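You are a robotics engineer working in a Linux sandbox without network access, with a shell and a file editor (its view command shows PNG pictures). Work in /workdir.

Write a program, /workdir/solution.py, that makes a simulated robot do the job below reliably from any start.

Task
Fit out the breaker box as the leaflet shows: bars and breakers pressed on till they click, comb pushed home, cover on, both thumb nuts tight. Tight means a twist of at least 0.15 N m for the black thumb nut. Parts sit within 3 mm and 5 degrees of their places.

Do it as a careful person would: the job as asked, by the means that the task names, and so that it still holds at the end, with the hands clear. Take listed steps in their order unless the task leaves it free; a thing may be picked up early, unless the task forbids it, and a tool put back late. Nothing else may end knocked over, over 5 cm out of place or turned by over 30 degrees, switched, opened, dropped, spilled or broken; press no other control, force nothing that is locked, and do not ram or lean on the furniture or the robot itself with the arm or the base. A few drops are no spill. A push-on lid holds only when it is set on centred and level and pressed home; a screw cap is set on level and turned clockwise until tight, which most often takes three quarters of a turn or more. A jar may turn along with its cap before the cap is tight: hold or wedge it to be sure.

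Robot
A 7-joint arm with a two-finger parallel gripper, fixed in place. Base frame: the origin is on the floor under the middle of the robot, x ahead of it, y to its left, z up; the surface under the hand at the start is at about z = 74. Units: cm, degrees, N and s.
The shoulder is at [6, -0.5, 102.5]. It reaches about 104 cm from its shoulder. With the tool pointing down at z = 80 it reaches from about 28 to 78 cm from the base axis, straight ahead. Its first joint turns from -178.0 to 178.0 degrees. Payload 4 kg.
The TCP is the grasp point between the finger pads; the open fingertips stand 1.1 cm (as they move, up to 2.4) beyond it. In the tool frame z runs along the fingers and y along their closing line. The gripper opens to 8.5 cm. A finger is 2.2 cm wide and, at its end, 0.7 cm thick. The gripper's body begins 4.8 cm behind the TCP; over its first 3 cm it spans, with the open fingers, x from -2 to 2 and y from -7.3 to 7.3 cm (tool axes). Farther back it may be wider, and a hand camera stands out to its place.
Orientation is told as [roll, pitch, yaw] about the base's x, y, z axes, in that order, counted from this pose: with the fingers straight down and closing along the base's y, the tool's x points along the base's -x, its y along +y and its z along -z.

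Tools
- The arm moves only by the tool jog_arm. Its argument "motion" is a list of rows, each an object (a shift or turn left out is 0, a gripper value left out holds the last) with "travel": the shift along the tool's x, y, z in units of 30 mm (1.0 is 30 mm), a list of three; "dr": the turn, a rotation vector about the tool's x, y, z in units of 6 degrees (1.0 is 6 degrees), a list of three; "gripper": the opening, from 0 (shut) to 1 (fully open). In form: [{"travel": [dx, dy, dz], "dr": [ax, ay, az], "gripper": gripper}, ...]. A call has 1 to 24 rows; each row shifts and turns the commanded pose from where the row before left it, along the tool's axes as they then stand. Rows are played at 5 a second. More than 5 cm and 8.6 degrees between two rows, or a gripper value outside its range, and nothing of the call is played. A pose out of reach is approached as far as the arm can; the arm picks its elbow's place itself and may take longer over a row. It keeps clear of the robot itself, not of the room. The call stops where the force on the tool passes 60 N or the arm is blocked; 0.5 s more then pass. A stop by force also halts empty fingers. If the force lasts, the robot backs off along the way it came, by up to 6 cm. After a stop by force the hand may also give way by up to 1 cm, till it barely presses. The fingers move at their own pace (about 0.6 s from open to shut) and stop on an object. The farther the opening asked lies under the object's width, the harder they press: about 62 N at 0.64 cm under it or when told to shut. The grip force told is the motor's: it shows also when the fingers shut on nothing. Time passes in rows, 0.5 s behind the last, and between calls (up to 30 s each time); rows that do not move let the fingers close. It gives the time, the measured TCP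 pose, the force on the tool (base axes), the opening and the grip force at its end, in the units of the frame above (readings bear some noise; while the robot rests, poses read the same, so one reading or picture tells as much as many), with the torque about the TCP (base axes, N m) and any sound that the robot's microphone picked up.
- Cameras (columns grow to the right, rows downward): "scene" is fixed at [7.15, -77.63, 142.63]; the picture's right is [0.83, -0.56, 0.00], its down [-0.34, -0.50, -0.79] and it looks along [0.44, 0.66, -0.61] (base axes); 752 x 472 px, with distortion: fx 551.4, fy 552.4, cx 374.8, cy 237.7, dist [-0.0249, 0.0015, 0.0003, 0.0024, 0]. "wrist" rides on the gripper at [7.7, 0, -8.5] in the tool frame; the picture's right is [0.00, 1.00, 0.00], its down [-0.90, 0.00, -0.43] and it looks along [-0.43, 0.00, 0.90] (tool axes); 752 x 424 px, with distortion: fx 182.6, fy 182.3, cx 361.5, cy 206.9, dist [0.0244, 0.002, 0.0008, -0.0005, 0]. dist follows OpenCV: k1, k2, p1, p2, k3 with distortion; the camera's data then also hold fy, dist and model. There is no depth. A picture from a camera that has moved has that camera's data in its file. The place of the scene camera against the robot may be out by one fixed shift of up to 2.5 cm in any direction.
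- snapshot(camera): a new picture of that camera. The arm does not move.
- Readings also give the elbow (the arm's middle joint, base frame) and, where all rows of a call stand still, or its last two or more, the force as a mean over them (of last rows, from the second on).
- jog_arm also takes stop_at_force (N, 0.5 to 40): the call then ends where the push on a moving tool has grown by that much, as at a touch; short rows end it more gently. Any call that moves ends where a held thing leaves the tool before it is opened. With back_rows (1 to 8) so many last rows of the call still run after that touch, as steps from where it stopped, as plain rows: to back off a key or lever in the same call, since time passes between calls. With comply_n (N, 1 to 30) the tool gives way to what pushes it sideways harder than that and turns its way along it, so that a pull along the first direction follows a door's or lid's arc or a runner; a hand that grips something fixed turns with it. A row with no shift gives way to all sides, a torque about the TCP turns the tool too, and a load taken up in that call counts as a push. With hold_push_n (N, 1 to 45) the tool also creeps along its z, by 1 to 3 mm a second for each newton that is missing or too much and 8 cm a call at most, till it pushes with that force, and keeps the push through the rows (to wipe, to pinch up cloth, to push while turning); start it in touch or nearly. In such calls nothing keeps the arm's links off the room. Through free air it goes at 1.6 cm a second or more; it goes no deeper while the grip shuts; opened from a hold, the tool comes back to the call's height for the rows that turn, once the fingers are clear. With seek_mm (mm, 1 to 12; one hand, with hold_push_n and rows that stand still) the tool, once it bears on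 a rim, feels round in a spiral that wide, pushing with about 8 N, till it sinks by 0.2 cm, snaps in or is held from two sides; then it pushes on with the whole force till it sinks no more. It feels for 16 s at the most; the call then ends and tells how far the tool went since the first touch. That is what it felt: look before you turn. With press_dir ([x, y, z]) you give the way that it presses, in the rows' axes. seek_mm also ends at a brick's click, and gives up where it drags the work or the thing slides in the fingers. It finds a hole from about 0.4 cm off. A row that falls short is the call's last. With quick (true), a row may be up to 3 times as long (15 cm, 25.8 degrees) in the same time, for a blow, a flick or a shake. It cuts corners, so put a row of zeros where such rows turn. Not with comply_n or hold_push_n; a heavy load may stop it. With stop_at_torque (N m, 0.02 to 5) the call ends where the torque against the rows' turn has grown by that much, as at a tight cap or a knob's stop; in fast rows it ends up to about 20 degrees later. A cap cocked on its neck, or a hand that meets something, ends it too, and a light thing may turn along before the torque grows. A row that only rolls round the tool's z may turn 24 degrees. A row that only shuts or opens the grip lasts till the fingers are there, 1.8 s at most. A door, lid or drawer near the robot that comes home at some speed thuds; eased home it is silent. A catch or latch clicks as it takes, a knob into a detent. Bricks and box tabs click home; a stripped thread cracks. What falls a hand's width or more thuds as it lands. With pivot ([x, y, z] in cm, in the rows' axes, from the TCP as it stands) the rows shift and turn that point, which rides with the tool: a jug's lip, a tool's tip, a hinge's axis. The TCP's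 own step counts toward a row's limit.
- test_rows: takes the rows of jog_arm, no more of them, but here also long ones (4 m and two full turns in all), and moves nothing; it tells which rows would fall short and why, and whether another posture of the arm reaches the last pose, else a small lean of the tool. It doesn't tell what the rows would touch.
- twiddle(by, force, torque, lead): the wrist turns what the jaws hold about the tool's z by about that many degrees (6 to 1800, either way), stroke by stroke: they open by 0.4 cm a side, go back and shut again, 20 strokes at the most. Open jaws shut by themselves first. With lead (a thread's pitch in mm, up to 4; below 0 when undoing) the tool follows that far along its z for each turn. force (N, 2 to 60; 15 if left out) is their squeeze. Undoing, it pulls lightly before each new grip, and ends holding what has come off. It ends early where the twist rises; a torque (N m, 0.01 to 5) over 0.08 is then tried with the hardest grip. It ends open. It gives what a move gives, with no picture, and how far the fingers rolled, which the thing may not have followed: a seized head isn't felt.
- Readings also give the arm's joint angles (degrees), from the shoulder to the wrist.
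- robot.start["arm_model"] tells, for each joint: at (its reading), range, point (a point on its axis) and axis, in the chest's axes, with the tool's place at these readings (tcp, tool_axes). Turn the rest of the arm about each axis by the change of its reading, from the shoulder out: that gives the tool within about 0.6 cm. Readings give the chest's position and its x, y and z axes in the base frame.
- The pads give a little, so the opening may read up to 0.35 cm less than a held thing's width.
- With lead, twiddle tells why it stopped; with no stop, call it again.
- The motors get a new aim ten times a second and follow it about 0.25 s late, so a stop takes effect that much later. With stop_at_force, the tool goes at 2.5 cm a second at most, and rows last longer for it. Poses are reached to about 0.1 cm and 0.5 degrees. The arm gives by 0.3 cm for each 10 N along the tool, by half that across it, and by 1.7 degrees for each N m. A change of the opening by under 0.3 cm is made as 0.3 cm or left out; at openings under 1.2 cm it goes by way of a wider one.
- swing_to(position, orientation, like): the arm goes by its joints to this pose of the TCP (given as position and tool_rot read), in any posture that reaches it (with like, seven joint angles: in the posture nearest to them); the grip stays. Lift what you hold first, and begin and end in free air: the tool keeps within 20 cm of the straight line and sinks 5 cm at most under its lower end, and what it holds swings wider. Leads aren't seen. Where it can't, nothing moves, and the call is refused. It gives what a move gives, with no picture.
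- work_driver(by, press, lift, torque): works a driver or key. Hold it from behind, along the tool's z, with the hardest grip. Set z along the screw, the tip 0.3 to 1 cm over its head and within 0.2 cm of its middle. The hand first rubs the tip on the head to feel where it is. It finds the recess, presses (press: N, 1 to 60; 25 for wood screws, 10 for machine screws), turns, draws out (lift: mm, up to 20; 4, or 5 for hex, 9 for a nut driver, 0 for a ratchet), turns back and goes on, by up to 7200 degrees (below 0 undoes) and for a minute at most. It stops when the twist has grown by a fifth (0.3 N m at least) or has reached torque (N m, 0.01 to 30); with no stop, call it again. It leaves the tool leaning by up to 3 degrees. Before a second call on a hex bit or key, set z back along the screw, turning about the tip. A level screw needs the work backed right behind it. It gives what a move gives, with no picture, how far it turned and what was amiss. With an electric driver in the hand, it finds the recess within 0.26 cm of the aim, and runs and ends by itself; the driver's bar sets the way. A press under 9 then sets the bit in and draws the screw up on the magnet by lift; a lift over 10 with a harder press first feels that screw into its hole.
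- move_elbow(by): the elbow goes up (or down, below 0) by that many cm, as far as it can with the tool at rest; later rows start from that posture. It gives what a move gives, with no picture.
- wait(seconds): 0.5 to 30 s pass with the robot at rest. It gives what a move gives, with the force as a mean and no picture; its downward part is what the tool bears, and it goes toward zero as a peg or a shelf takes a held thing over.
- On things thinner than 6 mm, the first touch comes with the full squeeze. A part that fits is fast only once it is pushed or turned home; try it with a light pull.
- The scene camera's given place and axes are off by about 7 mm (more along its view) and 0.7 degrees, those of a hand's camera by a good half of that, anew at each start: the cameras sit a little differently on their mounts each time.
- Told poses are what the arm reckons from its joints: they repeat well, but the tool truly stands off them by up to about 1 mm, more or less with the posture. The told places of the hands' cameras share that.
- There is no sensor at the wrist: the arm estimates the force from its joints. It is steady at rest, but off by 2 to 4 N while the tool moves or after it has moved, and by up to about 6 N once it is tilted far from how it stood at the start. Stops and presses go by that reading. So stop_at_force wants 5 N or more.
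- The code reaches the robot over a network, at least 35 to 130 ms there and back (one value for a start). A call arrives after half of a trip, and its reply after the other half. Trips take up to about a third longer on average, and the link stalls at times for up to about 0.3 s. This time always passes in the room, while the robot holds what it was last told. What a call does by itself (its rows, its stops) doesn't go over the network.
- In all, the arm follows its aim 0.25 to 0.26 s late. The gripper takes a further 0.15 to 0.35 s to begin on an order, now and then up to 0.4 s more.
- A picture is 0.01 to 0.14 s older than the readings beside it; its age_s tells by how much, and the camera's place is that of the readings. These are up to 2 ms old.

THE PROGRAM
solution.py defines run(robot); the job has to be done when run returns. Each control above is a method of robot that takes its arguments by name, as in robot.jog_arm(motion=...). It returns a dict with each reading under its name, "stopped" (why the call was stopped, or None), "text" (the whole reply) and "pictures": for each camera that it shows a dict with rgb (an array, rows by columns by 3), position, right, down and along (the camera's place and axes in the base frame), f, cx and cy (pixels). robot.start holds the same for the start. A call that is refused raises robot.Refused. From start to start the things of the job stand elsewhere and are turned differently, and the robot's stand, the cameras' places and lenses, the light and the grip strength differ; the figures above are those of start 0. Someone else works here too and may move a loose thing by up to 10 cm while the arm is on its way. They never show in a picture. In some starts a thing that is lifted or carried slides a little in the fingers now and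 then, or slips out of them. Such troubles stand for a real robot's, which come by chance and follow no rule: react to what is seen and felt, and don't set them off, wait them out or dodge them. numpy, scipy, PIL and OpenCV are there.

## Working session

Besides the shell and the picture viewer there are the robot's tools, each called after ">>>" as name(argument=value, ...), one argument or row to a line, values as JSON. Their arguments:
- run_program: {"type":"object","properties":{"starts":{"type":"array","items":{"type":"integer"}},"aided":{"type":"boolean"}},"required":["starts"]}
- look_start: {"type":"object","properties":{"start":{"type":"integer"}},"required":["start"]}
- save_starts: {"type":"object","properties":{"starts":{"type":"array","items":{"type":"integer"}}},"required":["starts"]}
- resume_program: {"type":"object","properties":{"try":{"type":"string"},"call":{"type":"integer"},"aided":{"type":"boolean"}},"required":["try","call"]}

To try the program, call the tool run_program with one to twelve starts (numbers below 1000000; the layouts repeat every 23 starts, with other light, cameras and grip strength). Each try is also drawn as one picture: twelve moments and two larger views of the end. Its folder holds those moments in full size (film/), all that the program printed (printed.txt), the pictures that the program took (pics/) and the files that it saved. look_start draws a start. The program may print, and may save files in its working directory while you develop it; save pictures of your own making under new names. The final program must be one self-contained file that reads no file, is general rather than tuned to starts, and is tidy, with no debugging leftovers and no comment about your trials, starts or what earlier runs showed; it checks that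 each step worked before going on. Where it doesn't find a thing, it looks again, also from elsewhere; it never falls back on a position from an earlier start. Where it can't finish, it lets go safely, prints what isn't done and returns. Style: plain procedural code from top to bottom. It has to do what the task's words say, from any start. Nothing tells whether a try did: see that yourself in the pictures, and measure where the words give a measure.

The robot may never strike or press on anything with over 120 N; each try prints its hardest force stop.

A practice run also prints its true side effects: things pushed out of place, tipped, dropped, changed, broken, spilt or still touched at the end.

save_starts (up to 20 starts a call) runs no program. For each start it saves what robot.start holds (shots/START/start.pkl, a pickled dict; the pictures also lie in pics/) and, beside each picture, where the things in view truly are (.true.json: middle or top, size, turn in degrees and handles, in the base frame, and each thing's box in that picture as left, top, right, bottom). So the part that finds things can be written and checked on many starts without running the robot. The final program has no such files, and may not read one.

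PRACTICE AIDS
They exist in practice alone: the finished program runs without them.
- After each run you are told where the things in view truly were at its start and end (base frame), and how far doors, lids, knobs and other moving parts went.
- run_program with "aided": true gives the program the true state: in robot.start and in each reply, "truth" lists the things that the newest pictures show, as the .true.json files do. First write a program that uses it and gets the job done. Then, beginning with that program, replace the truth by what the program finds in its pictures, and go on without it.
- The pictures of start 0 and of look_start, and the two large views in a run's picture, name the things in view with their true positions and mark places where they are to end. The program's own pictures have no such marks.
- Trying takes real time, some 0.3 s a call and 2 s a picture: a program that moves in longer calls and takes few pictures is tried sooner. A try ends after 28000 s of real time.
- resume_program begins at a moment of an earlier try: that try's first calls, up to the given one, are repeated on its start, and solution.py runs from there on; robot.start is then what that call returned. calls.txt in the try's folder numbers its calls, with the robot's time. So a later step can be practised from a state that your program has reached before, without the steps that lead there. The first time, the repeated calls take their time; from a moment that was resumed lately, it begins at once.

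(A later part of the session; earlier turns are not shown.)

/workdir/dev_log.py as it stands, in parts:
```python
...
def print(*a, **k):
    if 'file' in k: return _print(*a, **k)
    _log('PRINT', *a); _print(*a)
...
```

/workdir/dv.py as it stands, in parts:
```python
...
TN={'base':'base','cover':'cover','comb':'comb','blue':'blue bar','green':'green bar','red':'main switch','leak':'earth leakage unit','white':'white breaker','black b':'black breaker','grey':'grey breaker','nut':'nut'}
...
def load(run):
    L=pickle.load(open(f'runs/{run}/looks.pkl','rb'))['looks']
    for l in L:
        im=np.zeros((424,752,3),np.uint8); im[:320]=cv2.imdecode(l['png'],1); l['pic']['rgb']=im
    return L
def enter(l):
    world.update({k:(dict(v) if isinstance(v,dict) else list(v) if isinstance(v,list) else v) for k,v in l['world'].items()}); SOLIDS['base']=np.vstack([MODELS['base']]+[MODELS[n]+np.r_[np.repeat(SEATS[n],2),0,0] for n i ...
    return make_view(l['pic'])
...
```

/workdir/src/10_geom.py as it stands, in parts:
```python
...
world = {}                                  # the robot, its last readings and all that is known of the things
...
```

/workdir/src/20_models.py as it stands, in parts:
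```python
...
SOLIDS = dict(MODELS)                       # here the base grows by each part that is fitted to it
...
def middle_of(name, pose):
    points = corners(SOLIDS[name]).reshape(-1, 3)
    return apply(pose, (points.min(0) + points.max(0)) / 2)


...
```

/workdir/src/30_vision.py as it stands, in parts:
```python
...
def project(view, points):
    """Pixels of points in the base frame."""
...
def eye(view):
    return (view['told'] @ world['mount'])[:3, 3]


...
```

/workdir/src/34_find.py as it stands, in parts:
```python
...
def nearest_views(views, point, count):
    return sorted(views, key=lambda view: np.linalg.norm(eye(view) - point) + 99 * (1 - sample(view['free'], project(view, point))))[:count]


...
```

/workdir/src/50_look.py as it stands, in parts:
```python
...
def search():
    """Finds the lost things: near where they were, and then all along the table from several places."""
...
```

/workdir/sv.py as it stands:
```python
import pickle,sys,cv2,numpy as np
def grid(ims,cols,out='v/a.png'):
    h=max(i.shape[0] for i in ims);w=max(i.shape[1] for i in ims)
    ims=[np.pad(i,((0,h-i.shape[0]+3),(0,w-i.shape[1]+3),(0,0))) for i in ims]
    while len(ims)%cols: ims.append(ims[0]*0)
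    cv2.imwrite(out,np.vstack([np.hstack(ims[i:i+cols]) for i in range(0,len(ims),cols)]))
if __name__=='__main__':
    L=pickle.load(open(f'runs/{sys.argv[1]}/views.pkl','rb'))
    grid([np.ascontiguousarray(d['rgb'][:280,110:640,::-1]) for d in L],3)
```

```bash
cd /workdir
export OMP_NUM_THREADS=1 OPENBLAS_NUM_THREADS=1; cat > mkdrops.py <<'E'
"""collects first scans after drops -> /workdir/drops.pkl"""
import glob,re,pickle,sys,os
D=pickle.load(open('drops.pkl','rb')) if os.path.exists('drops.pkl') else {}
for f in sorted(glob.glob(f'runs/{sys.argv[1]}_start*/log.txt')):
    T=open(f).read().split('\n'); P=None
    for i,l in enumerate(T):
        m=re.search(r'DROP (.*?) \[(.*?)\]',l)
        if not m: continue
        sc=next((x for x in T[i:i+12] if 'scan#' in x and m.group(1) in x),None)
        if not sc or re.search(r', 8[7-9]\.\d\)|, 90\.\d\)|, \d\.\d\)',sc) or '{}' in sc and 'cover' not in sc: continue
        P=P or pickle.load(open(f.replace('log.txt','looks.pkl'),'rb'))['looks']; a,k=map(int,re.search(r'scan#(\d+):(\d+)',sc).groups())
        D[f"{f[5:8]}/{f.split('start')[1][:-8]}/{a}"]=dict(name=m.group(1),looks=P[a:a+k],drop=eval(m.group(2)))
pickle.dump(D,open('drops.pkl','wb')); print(len(D))
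E
python mkdrops.py 031; cat > dd.py <<'E'
from dv import *
D=pickle.load(open('drops.pkl','rb'))
def case(key):
    d=D[key]
    for l in d['looks']:
        im=np.zeros((424,752,3),np.uint8); im[:320]=cv2.imdecode(l['png'],1); l['pic']['rgb']=im
    V=[enter(l) for l in d['looks']]; SOLIDS['base']=d['looks'][0]['base']; n=d['name']
    key=[k for k,v in TN.items() if v in n][0]; known=[middle_of(m,p) for m,p in world['poses'].items()]
    ts=list({tuple(t['centre']):t for l in d['looks'] for t in l['truth'] if key in t['name'] and min(np.linalg.norm(c-t['centre']) for c in known)>.6}.values())
    t=min(ts,key=lambda t:np.hypot(*(np.array(t['centre'])-d['drop'])[:2]),default=None)
    ys=[eye(v)[1] for v in V]
    return n,V,t,(np.array([world['front'],min(ys)-7]),np.array([world['foot'],max(ys)+7]))
def crop(V,c,k=2.4,r=62):
    v=nearest_views(V,np.array(c),1)[0]; p=project(v,np.array(c)).astype(int); im=np.pad(v['rgb'],((r,r),(r,r),(0,0)))[p[1]:p[1]+2*r,p[0]:p[0]+2*r,::-1]
    return cv2.LUT(cv2.resize(np.ascontiguousarray(im),None,fx=k,fy=k,interpolation=cv2.INTER_CUBIC),(255*(np.arange(256)/255)**0.7).astype(np.uint8))
E
python - <<'E'
from dd import *
ims=[]
for key in '4/219 4/287 7/37 7/93 7/97 8/97 11/20 11/83 11/91 16/54 16/126 16/165 17/43 17/188 17/215 18/60 18/86 18/116 22/45 22/161 22/211'.split():
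    if '031/'+key not in D: continue
    n,V,t,area=case('031/'+key); im=crop(V,t['centre']); cv2.putText(im,key+' '+n[:12],(3,14),0,.5,(0,255,255),1); ims.append(im)
grid(ims,7)
E
```

```text
74Traceback (most recent call last):
  File "<stdin>", line 5, in <module>
  File "/workdir/dd.py", line 15, in crop
    return cv2.LUT(cv2.resize(np.ascontiguousarray(im),None,fx=k,fy=k,interpolation=cv2.INTER_CUBIC),(255*(np.arange(256)/255)**0.7).astype(np.uint8))
                   ~~~~~~~~~~^^^^^^^^^^^^^^^^^^^^^^^^^^^^^^^^^^^^^^^^^^^^^^^^^^^^^^^^^^^^^^^^^^^^^^^
cv2.error: OpenCV(4.12.0) /io/opencv/modules/imgproc/src/resize.cpp:4208: error: (-215:Assertion failed) !ssize.empty() in function 'resize'
```

View /workdir/v/a.png

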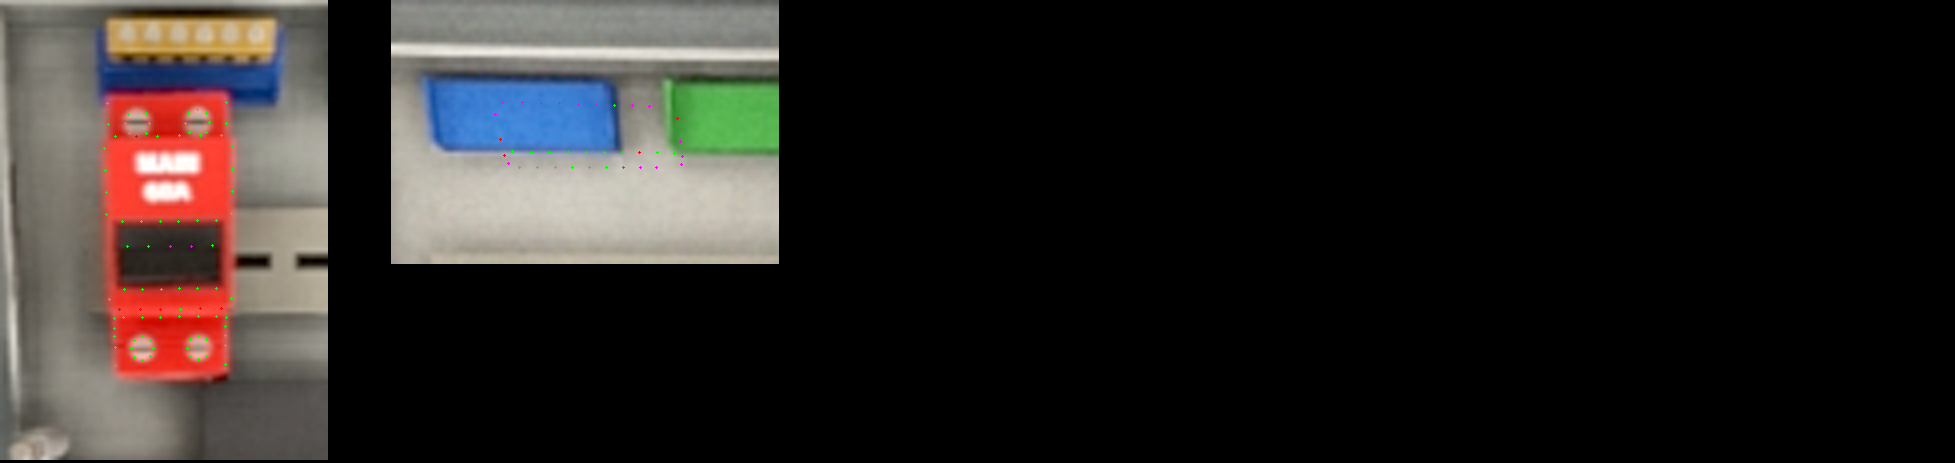

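```bash
cd /workdir; ls; wc -l src/*.py
```

```text
b1.py
b2.py
body.py
both.sh
build.py
c0.py
c1.py
c2.py
crop.py
dd.py
dev_log.py
dev_survey.py
drops.pkl
drops.py
dv.py
ed.py
fake.py
g1.py
g2.py
g3.py
gfit.py
jt.py
lk.py
m1.py
m2.py
m3.py
m4.py
m5.py
m6.py
m7.py
m8.py
m9.py
mf.py
mkdrops.py
mont.py
o0.txt
o1.txt
p1.py
pics
probe.py
runs
sets.pkl
shots
slips.py
solution.py
src
start0
sv.py
t.py
t2.py
t3.py
t4.py
tab.py
tc.py
tf.py
tp.py
v
vis0.py
xlib.py
z.py
   89 src/10_geom.py
  139 src/20_models.py
  181 src/30_vision.py
   73 src/32_fit.py
  193 src/34_find.py
  177 src/40_arm.py
  109 src/50_look.py
  182 src/60_plan.py
  338 src/70_work.py
 1481 total
```

```bash
cd /workdir; cat src/10_geom.py src/20_models.py
```

```text
"""Fits out the breaker box as its leaflet shows.

Lengths are in cm, angles in degrees; a pose is a 4 x 4 matrix. Things are found by fitting
models made of blocks and cylinders to the pictures of the hand camera.
"""
import cv2
import numpy as np
from scipy.spatial.transform import Rotation

X, Y, Z = np.eye(3)
TABLE_Z = 74.0
TRAVEL_Z = TABLE_Z + 9.3                    # above everything that stands on the table
SAFE_DEPTH = 12                             # things are carried this far in from the table's edge
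DOWN = np.diag([-1.0, 1.0, -1.0])           # the tool's axes at roll, pitch and yaw 0
CAMERA = np.array([7.7, 0.0, -8.5])         # the hand camera in the tool's frame
CELL = 0.3                                  # grid of the search for things
ON_TABLE = (3, 3, 0.003, 0.01, 0.01, 15)    # how far a fit may shift and turn a resting thing
FALLEN = (3, 3, 2, 20, 20, 20)              # the same for one that lies on other things
FIRM_IN_HAND = (0.3, 0.1, 0.005, 0.2, 0.2, 0.3)     # the same, in the tool's axes, for a held thing
LOOSE_IN_HAND = (0.5, 0.1, 0.5, 1, 5, 1)            # and for one that has slid in the fingers

# The leaflet's steps: each part with its place in the frame of the box's base.
SEATS = {'blue bar': (-4.5, 6.2, 1.2), 'green bar': (3.5, 6.2, 1.2),
         'main switch': (-5.55, 0, 0.8), 'earth leakage unit': (-1.85, 0, 0.8), 'white breaker': (0.925, 0, 0.8),
         'first grey breaker': (2.775, 0, 0.8), 'second grey breaker': (4.625, 0, 0.8), 'black breaker': (6.475, 0, 0.8),
         'comb': (1.85, -4.64, 2.0), 'cover': (0, 0, 1.8), 'first nut': (-9.7, -6.4, 5.8), 'second nut': (9.7, 6.4, 5.8)}
EASIEST_FIRST = ('base', 'cover', 'comb', 'main switch', 'earth leakage unit', 'blue bar', 'green bar', 'first nut',
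                 'second nut', 'white breaker', 'black breaker', 'first grey breaker', 'second grey breaker')

world = {}                                  # the robot, its last readings and all that is known of the things


class Setback(Exception):
    """A step went wrong and may be tried again."""


class Stuck(Exception):
    """The job can't go on."""


# ---------------------------------------------------------------- poses

def turn(axis, degrees):
    return Rotation.from_rotvec(np.radians(degrees) * np.asarray(axis, float)).as_matrix()


def frame(position=(0, 0, 0), rotation=np.eye(3)):
    pose = np.eye(4)
    pose[:3, :3], pose[:3, 3] = rotation, position
    return pose


def inverse(pose):
    return frame(-pose[:3, :3].T @ pose[:3, 3], pose[:3, :3].T)


def apply(pose, points):
    return np.asarray(points, float) @ pose[:3, :3].T + pose[:3, 3]


def shifted(pose, by):
    return frame(pose[:3, 3] + by, pose[:3, :3])


def nudge(six):
    """The pose of a shift and a rotation vector in degrees."""
    return frame(six[:3], Rotation.from_rotvec(six[3:], degrees=True).as_matrix())


def twist(rotation):
    return Rotation.from_matrix(rotation).as_rotvec(degrees=True)


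def apart(a, b):
    """Distance and angle between two poses."""
    return np.linalg.norm(a[:3, 3] - b[:3, 3]), np.linalg.norm(twist(a[:3, :3].T @ b[:3, :3]))


def heading(vector):
    return np.degrees(np.arctan2(vector[..., 1], vector[..., 0]))


def wrap(degrees):
    return (degrees + 180) % 360 - 180


def unit(vectors):
    return vectors / np.maximum(np.linalg.norm(vectors, axis=-1, keepdims=True), 1e-9)


# ---------------------------------------------------------------- models
# A solid is a row x0, x1, y0, y1, z0, z1, paint, round. A part's x points right as seen from
# its front, its y to the back; its origin is the middle of its underside.

TABLE, BLACK, GREY, WHITE, RED, CREAM, BLUE, GREEN, ORANGE, BRASS, STEEL, SHELL, COPPER, LIGHT_PRINT, DARK_PRINT = range(15)
PAINTS = np.array([[1, 1, 1], [.11, .09, .08], [.38, .36, .35], [1.35, 1.27, 1.2], [1.2, .17, .12], [1.3, 1.14, .75],
                   [.23, .57, 1.13], [.33, .86, .3], [1.36, .7, .2], [.75, .5, .17], [1, .92, .82], [.82, .79, .74],
                   [.7, .25, .1], [.95, .9, .88], [.9, .85, .8]])


def block(x0, x1, y0, y1, z0, z1, paint=BLACK):
    return [min(x0, x1), max(x0, x1), min(y0, y1), max(y0, y1), z0, z1, paint, 0]


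def post(x, y, radius, z0, z1, paint=BLACK):
    return [x - radius, x + radius, y - radius, y + radius, z0, z1, paint, 1]


def base_solids():
    solids = [block(-10.9, 10.9, -7.9, 7.9, 0, 0.8, SHELL), block(-8.2, 8.2, -1.75, 1.75, 0.8, 1.4, STEEL),
              block(-4, 7.6, -7.7, -4.12, 0.8, 2, GREY)]
    solids += [block(x - 0.7, x + 0.7, -0.24, 0.24, 1.4, 1.401) for x in np.arange(-3, 4) * 2.2]
    for s in (-1, 1):
        solids += [block(-11, 11, s * 7.7, s * 8, 0, 1.8, SHELL), block(s * 10.7, s * 11, -8, 8, 0, 1.8, SHELL),
                   post(s * 9.7, s * 6.4, 0.6, 0.8, 5.5, SHELL), post(s * 9.7, s * 6.4, 0.3, 5.5, 7.6, STEEL)]
    for x, paint in ((-4.5, BLUE), (3.5, GREEN)):
        solids += [block(x - 3.1, x + 3.1, 5.2, 7.2, 0.8, 1.2, paint)]
        solids += [block(x + s * 2.85, x + s * 3.1, 5.2, 7.2, 0.8, 1.5, paint) for s in (-1, 1)]
    return solids


def breaker_solids(half, paint, lever):
    solids = [block(-half, half, -4, -1.8, 0, 0.6, paint), block(-half, half, 1.8, 4, 0, 0.6, paint),
              block(-half, half, -3.1, 4, 0.6, 4.5, paint), block(-half, half, -4, 0, 0.6, 1.5, paint),
              block(-half, half, -4, 0, 2.05, 4.5, paint), block(-half, half, -2.25, 2.25, 4.5, 6.4, paint),
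              block(0.17 - half, half - 0.17, -1.7, 0.1, 6.4, 6.401),
              block(0.3 - half, half - 0.3, -1.5, -0.7, 6.4, 7.1, lever)]
    solids += [post(x, y, 0.36, 4.5, 4.501, SHELL) for x in {0.87 - half, half - 0.87} for y in (-3.2, 3.2)]
    if paint in (GREY, BLACK):
        solids.append(block(-0.7, 0.7, 0.8, 1.5, 6.4, 6.401, LIGHT_PRINT))
    return solids


def bar_solids(paint):
    solids = [block(-2.78, 2.78, -0.7, 0.7, 0, 1.38, paint), block(-2.58, 2.58, -0.44, 0.44, 1.38, 2.18, BRASS)]
    for x in np.arange(-2.5, 3) * 0.805:
        solids += [post(x, 0, 0.24, 2.18, 2.32, STEEL), block(x - 0.17, x + 0.17, -0.441, 0.441, 1.59, 1.93)]
    return solids


def comb_solids():
    teeth = [block(x - 0.3, x + 0.3, 0.64, 1.44, 0.52, 0.55, COPPER) for x in np.arange(-2.5, 3) * 1.85]
    return [block(-5.5, 5.5, -0.64, 0.64, 0, 1.6, ORANGE)] + teeth


def nut_solids():
    return [post(0, 0, 1.28, 0.48, 1.4), post(0, 0, 0.6, 0, 0.48)]


def cover_solids():
    solids = [block(-4.45, 4.45, 3.15, 4.55, 4, 5.5, WHITE), block(-6.8, -5.2, -4.1, -3.3, 4, 4.001, DARK_PRINT)]
    for s in (-1, 1):
        solids += [block(-11, 11, s * 2.35, s * 8, 3.97, 4, WHITE), block(s * 7.4, s * 11, -8, 8, 3.97, 4, WHITE),
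                   block(-11, 11, s * 7.7, s * 8, 0, 4, WHITE), block(s * 10.7, s * 11, -8, 8, 0, 4, WHITE),
                   post(s * 9.7, s * 6.4, 0.37, 4, 4.001)]
    return solids


MODELS = {name: np.array(solids, float) for name, solids in {
    'base': base_solids(), 'cover': cover_solids(), 'comb': comb_solids(),
    'blue bar': bar_solids(BLUE), 'green bar': bar_solids(GREEN),
    'main switch': breaker_solids(1.76, RED, BLACK), 'earth leakage unit': breaker_solids(1.76, CREAM, BLUE),
    'white breaker': breaker_solids(0.87, WHITE, BLACK), 'black breaker': breaker_solids(0.87, BLACK, WHITE),
    'first grey breaker': breaker_solids(0.87, GREY, BLACK), 'second grey breaker': breaker_solids(0.87, GREY, BLACK),
    'first nut': nut_solids(), 'second nut': nut_solids()}.items()}
SOLIDS = dict(MODELS)                       # here the base grows by each part that is fitted to it

# The ways a thing can rest on the table, upright first.
RESTS = {name: [np.eye(3)] + [turn(axis, angle) for axis, angle in (
    () if name in ('base', 'cover') or 'nut' in name else
    ((X, 90), (X, 180)) if 'bar' in name or name == 'comb' else ((Y, 90), (Y, -90)))] for name in SOLIDS}
# The ways it may lie where it fell.
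TUMBLES = {name: [turn(axis, angle) for axis, angle in (
    [(X, 0)] if name in ('base', 'cover') else [(X, 0), (X, 90), (X, 180)] if 'nut' in name else
    [(X, angle) for angle in range(0, 360 if name == 'comb' else 181, 45)] if 'bar' in name or name == 'comb' else
    [(Y, angle) for angle in range(-90, 91, 30)] + [(X, 90), (X, -90)])] for name in SOLIDS}


def corners(solids):
    return solids[:, [(i, j, k) for i in (0, 1) for j in (2, 3) for k in (4, 5)]]


def surface(solids, spacing):
    """Points all over the faces of solids."""
    clouds = []
    for solid in solids:
        low, high = solid[0:6:2], solid[1:6:2]
        ticks = [np.linspace(-1, 1, int(np.ceil(size / spacing)) + 1) for size in high - low]
        cube = np.stack(np.meshgrid(*ticks), -1).reshape(-1, 3)
        cube = cube[np.abs(cube).max(1) == 1]
        if solid[7]:
            cube[:, :2] = unit(cube[:, :2]) * np.abs(cube[:, :2]).max(1, keepdims=True)
        clouds.append((low + high) / 2 + cube * (high - low) / 2)
    return np.vstack(clouds)


def resting(name, rotation, x=0.0, y=0.0):
    """The pose of a thing on the table with its middle over x, y."""
    points = corners(SOLIDS[name]).reshape(-1, 3)
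    middle = rotation @ (points.min(0) + points.max(0)) / 2
    return frame([x - middle[0], y - middle[1], TABLE_Z - (points @ rotation[2]).min()], rotation)


def middle_of(name, pose):
    points = corners(SOLIDS[name]).reshape(-1, 3)
    return apply(pose, (points.min(0) + points.max(0)) / 2)


def fingertip(width):
    """How far the fingertips stand beyond the TCP at an opening."""
    return np.sqrt(5.75 ** 2 - (width / 2 - 0.57) ** 2) - 3.36


def hand_solids(width):
    """The hand in the tool's frame: ten solids for the fingers, then its body and the camera."""
    half, tip = width / 2, fingertip(width)
    solids = []
    for s in (-1, 1):
        solids += [block(-1.1, 1.1, s * half, s * (half + 0.7), tip - 0.65, tip),
                   block(-1.1, 1.1, s * half, s * (half + 1.1), tip - 3.9, tip - 0.65),
                   block(-1.4, 1.4, s * half, s * (half + 2.1), tip - 4.5, tip - 3.9),
                   block(-1.4, 1.4, s * (half + 0.2), s * (half + 3.05), tip - 5.6, tip - 4.5),
                   block(-2, 2, s * (half + 0.2), s * (half + 3.05), -6.5, tip - 5.4)]
    reach = max(half + 3.05, 6.2)
    return np.array(solids + [block(-2, 2, -reach, reach, -9.3, -6), post(0, 0, 4.3, -34, -7.6),
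                              block(3.8, 10.2, -1.5, 1.5, -13, -7.9), block(0, 7.8, -4.8, 4.8, -18.5, -14),
                              block(-6.3, -3.8, -2, 2, -13.5, -8.5)])
```

```bash
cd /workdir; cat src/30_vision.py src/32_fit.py
```

```text
# ---------------------------------------------------------------- pictures and model fitting

def project(view, points):
    """Pixels of points in the base frame."""
    local = apply(inverse(view['told'] @ world['mount']), points)
    depth = np.maximum(local[..., 2], 0.5)
    x, y = np.clip(local[..., 0] / depth, -4, 4), np.clip(local[..., 1] / depth, -4, 4)
    fx, fy, cx, cy, k1, k2, p1, p2 = view['lens']
    r2 = x * x + y * y
    gain = 1 + k1 * r2 + k2 * r2 * r2
    return np.stack([(x * gain + 2 * p1 * x * y + p2 * (r2 + 2 * x * x)) * fx + cx,
                     (y * gain + p1 * (r2 + 2 * y * y) + 2 * p2 * x * y) * fy + cy], -1)


def eye(view):
    return (view['told'] @ world['mount'])[:3, 3]


def sample(image, pixels):
    """Values of an image at pixels of any shape; zero outside."""
    flat = pixels.reshape(-1, 2).astype(np.float32)
    grid = np.pad(flat, ((0, 1024 - len(flat) % 1024), (0, 0))).reshape(-1, 1024, 2)
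    values = cv2.remap(image, grid, None, cv2.INTER_LINEAR)
    return values.reshape((-1,) + image.shape[2:])[:len(flat)].reshape(pixels.shape[:-1] + image.shape[2:])


def make_view(picture):
    """A picture of the hand camera with the gripper masked out."""
    axes = Rotation.from_matrix(np.column_stack([picture['right'], picture['down'], picture['along']])).as_matrix()
    view = {'told': frame(picture['position'], axes), 'rgb': picture['rgb'],
            'lens': (picture['f'], picture['fy'], picture['cx'], picture['cy'], *picture['dist'][:4])}
    view['free'] = np.zeros(view['rgb'].shape[:2], np.float32)
    view['free'][4:int(picture['cy'] + 0.54 * picture['fy']), 4:-4] = 1
    mask_out(view, hand_solids(world['width'])[:10], world['tcp'])
    balance(view)
    return view


def mask_out(view, solids, pose):
    hidden = np.zeros(view['free'].shape, np.uint8)
    for box in apply(pose, corners(solids)):
        cv2.fillConvexPoly(hidden, cv2.convexHull(np.round(project(view, box)).astype(np.int32)), 1)
    view['free'] *= 1 - cv2.dilate(hidden, np.ones((7, 7)))


def balance(view):
    """Sets a view's colours relative to the table's, which takes out the exposure and the colour cast."""
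    rgb = view['rgb'].astype(np.float32)
    pixels = project(view, table_grid((world['front'], -60), (world['foot'], 60))[::3, ::3])
    colours = sample(rgb, pixels[sample(view['free'], pixels) > 0.99])
    colours = colours[(colours.mean(1) > 45) & (colours.max(1) < 240)]
    if len(colours) > 40:
        blueness = colours[:, 2] / (colours[:, 0] + 5)
        world['table colour'] = np.median(colours[blueness >= np.percentile(blueness, 75)], 0)
    view['image'] = rgb / world['table colour']


def cast(origin, rays, bodies):
    """What the rays meet first: distance in ray lengths, body, paint and the face's normal."""
    depth = np.full(len(rays), np.inf)
    owner = np.full(len(rays), -1)
    paint = np.full(len(rays), TABLE)
    normal = np.tile(Z, (len(rays), 1))
    length = np.linalg.norm(rays, axis=1)
    for index, (solids, pose) in enumerate(bodies):
        low, high = solids[:, 0:6:2], solids[:, 1:6:2]
        middle = apply(pose, (low.min(0) + high.max(0)) / 2) - origin
        radius = np.linalg.norm(high.max(0) - low.min(0)) / 2
        near = np.flatnonzero(middle @ middle - (rays @ middle / length) ** 2 < radius ** 2)
        if not len(near):
            continue
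        start = apply(inverse(pose), origin)
        way = (rays[near] @ pose[:3, :3] + 1e-9)[:, None]
        a, b = (low - start) / way, (high - start) / way
        enter, leave = np.minimum(a, b), np.maximum(a, b)
        for k in np.flatnonzero(solids[:, 7]):
            off, flat = start[:2] - (low[k, :2] + high[k, :2]) / 2, way[:, 0, :2]
            square, dot = (flat ** 2).sum(1), flat @ off
            root = dot ** 2 - square * (off @ off - ((high[k, 0] - low[k, 0]) / 2) ** 2)
            half = np.where(root > 0, np.sqrt(np.abs(root)), -1e6)
            enter[:, k, :2], leave[:, k, :2] = ((-dot - half) / square)[:, None], ((-dot + half) / square)[:, None]
        hit = enter.max(2)
        hit = np.where((hit < leave.min(2)) & (hit > 0), hit, np.inf)
        first = hit.argmin(1)
        won = np.flatnonzero(hit[np.arange(len(near)), first] < depth[near])
        rows, first = near[won], first[won]
        depth[rows], owner[rows], paint[rows] = hit[won, first], index, solids[first, 6]
        normal[rows] = pose[:3, :3].T[enter[won, first].argmax(1)]
    normal *= -np.sign((normal * rays).sum(1, keepdims=True))
    return depth, owner, paint, normal


def outline(solids, viewpoint, spacing):
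    """Points along the edges of the solids, and the edges' directions."""
    points, ways = [], []
    for solid in solids[solids[:, 6] < LIGHT_PRINT]:
        low, high = solid[0:6:2], solid[1:6:2]
        levels = (low[2], high[2]) if high[2] - low[2] > 0.05 else (high[2],)
        lines = []
        if solid[7]:
            middle, radius = (low + high) / 2 * [1, 1, 0], (high[0] - low[0]) / 2
            angles = np.linspace(0, 2 * np.pi, max(8, int(2 * np.pi * radius / spacing)), endpoint=False)
            ring = np.stack([np.cos(angles), np.sin(angles), 0 * angles], 1)
            for z in levels:
                points.append(middle + radius * ring + z * Z)
                ways.append(np.cross(Z, ring))
            toward = (viewpoint - middle) * [1, 1, 0]
            if np.linalg.norm(toward) > 1.5 * radius:
                spread = np.degrees(np.arccos(radius / np.linalg.norm(toward)))
                lines = [(middle + turn(Z, s) @ unit(toward) * radius + low[2] * Z, 2) for s in (spread, -spread)]
        else:
            lines += [((low[0], y, z), 0) for y in (low[1], high[1]) for z in levels]
            lines += [((x, low[1], z), 1) for x in (low[0], high[0]) for z in levels]
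            lines += [((x, y, low[2]), 2) for x in (low[0], high[0]) for y in (low[1], high[1])]
        for start, axis in lines:
            size = high[axis] - low[axis]
            if size > 0.3:
                count = max(1, int(size / spacing))
                points.append(start + np.outer((np.arange(count) + 0.5) * size / count, np.eye(3)[axis]))
                ways.append(np.tile(np.eye(3)[axis], (count, 1)))
    return np.vstack(points), np.vstack(ways)


def expected_edges(view, solids, pose, others):
    """The edges of a body that a picture should show, each with the contrast it should have."""
    origin = eye(view)
    spacing = max(0.2, np.linalg.norm(origin - pose[:3, 3]) / 55)
    local, ways = outline(solids, apply(inverse(pose), origin), spacing)
    points, ways = apply(pose, local), ways @ pose[:3, :3].T
    pixels = project(view, points)
    along = project(view, points + 0.01 * ways) - pixels
    keep = (sample(view['free'], pixels) > 0.99) & (np.linalg.norm(along, axis=1) * spacing > 0.008)
    points, ways, pixels, along = points[keep], ways[keep], pixels[keep], along[keep]
    across = unit(along)[:, ::-1] * [1, -1]
    side = unit(np.cross(ways, points - origin))
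    rate = ((project(view, points + 0.01 * side) - pixels) * across).sum(1) * 100
    offsets = np.array([-1.8, -0.05, 0.05, 1.8])[:, None, None] * (side / rate[:, None])
    rays = points - origin + offsets
    depth, owner, paint, normal = cast(origin, rays.reshape(-1, 3), [(solids, pose)] + others)
    depth, owner, paint, normal = depth.reshape(4, -1), owner.reshape(4, -1), paint.reshape(4, -1), normal.reshape(4, -1, 3)
    depth = np.where(owner < 0, np.abs((TABLE_Z - origin[2]) / rays[..., 2]), depth)
    shade = PAINTS[paint] * (0.75 + 0.25 * normal[..., 2:])
    alike = [(paint[i] == paint[i + 1]) & ((normal[i] * normal[i + 1]).sum(1) > 0.9) for i in range(3)]
    seen = (np.abs(np.minimum(depth[1], depth[2]) - 1) < 0.004) & ((owner[1] == 0) | (owner[2] == 0))
    step = np.maximum(depth[1], depth[2]) > 1.03
    keep = seen & (~alike[1] | step) & alike[0] & alike[2]
    # Shadows blur the edges in hollow corners and those against the table.
    hollow = (1 / depth[0] + 1 / depth[3] > 2.002) & ~step
    clearness = np.where(hollow, 0.3, np.where((paint[1] == TABLE) | (paint[2] == TABLE), 0.6, 1))
    return {'points': points[keep], 'pixels': pixels[keep], 'across': across[keep], 'clearness': clearness[keep],
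            'contrast': (shade[2] - shade[1])[keep], 'same': (paint[1] == paint[2])[keep]}


def find_edges(view, edges, reach):
    """How far across each expected edge the picture has one, and how strong that is."""
    offsets = np.arange(-reach - 1.5, reach + 1.6, 0.5)
    across, rows = edges['across'], np.arange(len(edges['across']))
    line = edges['pixels'][:, None] + offsets[None, :, None] * across[:, None]
    along = (across[:, ::-1] * [1, -1])[:, None]
    profile = sum(sample(view['image'], line + k * along) for k in (-1, 0, 1)) / 3
    level = profile.mean((1, 2), keepdims=True) + 0.02
    profile = (profile / level) ** 1.5 * level / 1.5 / (0.35 + 0.8 * level)
    slope = (profile[:, 4:] - profile[:, :-4]) * 0.5 + (profile[:, 3:-1] - profile[:, 1:-3])
    offsets = offsets[3:-3]
    signed = (slope * unit(edges['contrast'])[:, None]).sum(2)
    sure = (np.linalg.norm(edges['contrast'], axis=1) > 0.6) & ~edges['same']
    response = np.where(sure[:, None], signed, np.linalg.norm(slope, axis=2))
    left, middle, right = response[:, :-2], response[:, 1:-1], response[:, 2:]
    peaks = np.sqrt(np.where((middle >= left) & (middle > right), np.maximum(middle, 0), 0))
    centre = np.zeros(len(rows))
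    if reach > 3:
        # All edges first vote for one common shift of the picture.
        shifts = np.mgrid[-reach:reach + 0.1, -reach:reach + 0.1].reshape(2, -1)
        shifts = across @ shifts[:, np.linalg.norm(shifts, axis=0) <= reach - 1]
        votes = peaks @ np.exp(-0.5 * ((offsets[:, None] - offsets) / 1.2) ** 2)
        centre = shifts[:, votes[rows[:, None], np.round((shifts - offsets[0]) * 2).astype(int)].sum(0).argmax()]
    best = (peaks * np.exp(-0.5 * ((offsets - centre[:, None]) / min(reach, 3)) ** 2)).argmax(1)
    left, middle, right = left[rows, best], middle[rows, best], right[rows, best]
    fine = np.clip(0.25 * (right - left) / np.maximum(2 * middle - left - right, 1e-6), -0.25, 0.25)
    return offsets[best] + fine, peaks[rows, best] ** 2

def bodies_but(*names):
    return [(SOLIDS[name], pose) for name, pose in world['poses'].items() if name not in names]


def edge_equations(view, name, pose, reach):
    """Misfits of a thing's edges in a picture, their weights, and how they change with its pose and the camera's."""
    edges = expected_edges(view, SOLIDS[name], pose, bodies_but(name))
    if not len(edges['points']):
        return np.zeros(0), np.zeros(0), np.zeros(0), np.zeros((0, 12))
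    misfit, strength = find_edges(view, edges, reach)
    points = edges['points']
    gradient = ((project(view, points[:, None] + 0.01 * np.eye(3)) - edges['pixels'][:, None])
                * edges['across'][:, None]).sum(2) * 100
    rates = []
    for sign, axes in ((1, pose), (-1, view['told'] @ world['mount'])):
        along = sign * gradient @ axes[:3, :3]
        rates += [along, np.radians(np.cross(apply(inverse(axes), points), along))]
    plainness = np.clip(np.linalg.norm(edges['contrast'], axis=1), 0.4, 1) * edges['clearness']
    return misfit, np.clip(strength / 0.5, 0, 1) * (strength > 0.08), plainness, np.hstack(rates)


def fit(poses, views, reaches, slack=ON_TABLE, axes=np.eye(3), calibrate=False):
    """Refines poses by the edges in the views. slack: how far shifts and turns about the given axes may go."""
    poses, size = dict(poses), 6 * len(poses) + 6
    prior, gone = np.zeros((size, size)), np.zeros(size)
    for k, pose in enumerate(poses.values()):
        own = np.kron(np.eye(2), axes.T @ pose[:3, :3]) / np.array(slack)[:, None]
        prior[6 * k:6 * k + 6, 6 * k:6 * k + 6] = own.T @ own
    prior[-6:, -6:] = np.diag(np.array([0.25] * 3 + [0.4] * 3) ** -2.0) * (1 if calibrate else 1e12)
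    for reach in reaches:
        misfits, weights, rates = [], [], []
        for k, (name, pose) in enumerate(poses.items()):
            for view in views:
                misfit, weight, plainness, rate = edge_equations(view, name, pose, reach)
                wide = np.zeros((len(rate), size))
                wide[:, 6 * k:6 * k + 6], wide[:, -6:] = rate[:, :6], rate[:, 6:]
                misfits.append(misfit), weights.append(weight * np.sqrt(plainness)), rates.append(wide)
        misfit, weight, rate = np.concatenate(misfits), np.concatenate(weights), np.vstack(rates)
        step = np.zeros(size)
        for softness in (1, 0.6, 0.4, 0.3, 0.3):
            trust = weight / (1 + ((misfit - rate @ step) / (softness * reach)) ** 2)
            step = np.linalg.solve((rate.T * trust) @ rate + prior, (rate.T * trust) @ misfit - prior @ gone)
        gone += step
        poses = {name: pose @ nudge(step[6 * k:6 * k + 6]) for k, (name, pose) in enumerate(poses.items())}
        world['mount'] = world['mount'] @ nudge(step[-6:])
    return poses


def support(name, pose, views):
    """The share of a thing's expected edges that the views show, and the number of those edges."""
    misfit, weight, plainness = (np.concatenate(part) for part in zip(
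        *[edge_equations(view, name, pose, 2)[:3] for view in views]))
    return (plainness * np.minimum(2 * weight, 1) * np.exp(-0.5 * misfit ** 2)).sum() / (plainness.sum() + 2), len(misfit)


def refine(name, pose, views, enough):
    """A thing's pose, support and count of edges: where it is thought to be, unless it fits clearly better nearby."""
    held = name == world['held']
    axes = world['tcp'][:3, :3] if held else np.eye(3)
    first = fit({name: pose}, views, (4, 3, 2, 2), FIRM_IN_HAND if held else ON_TABLE, axes)[name]
    options = [(first, *support(name, first, views))]
    shifts = 0.45 * (np.mgrid[-1:2, 0:1, 0:4] if held else np.mgrid[-1:2, -1:2, 0:1]).reshape(3, -1).T
    for degrees in (0, 8, -8):
        if max(option[1] for option in options) > enough:
            break
        for shift in shifts:
            start = frame(pose[:3, 3] + axes @ shift, turn(axes[:, 1 if held else 2], degrees) @ pose[:3, :3])
            other = fit({name: start}, views, (4, 3, 2, 2), LOOSE_IN_HAND if held else ON_TABLE, axes)[name]
            quality, edges = support(name, other, views)
            if quality > max(options[0][1] + 0.08, 0.4) and edges > 0.7 * options[0][2]:
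                options.append((other, quality, edges))
    return max(options, key=lambda option: option[1])
```

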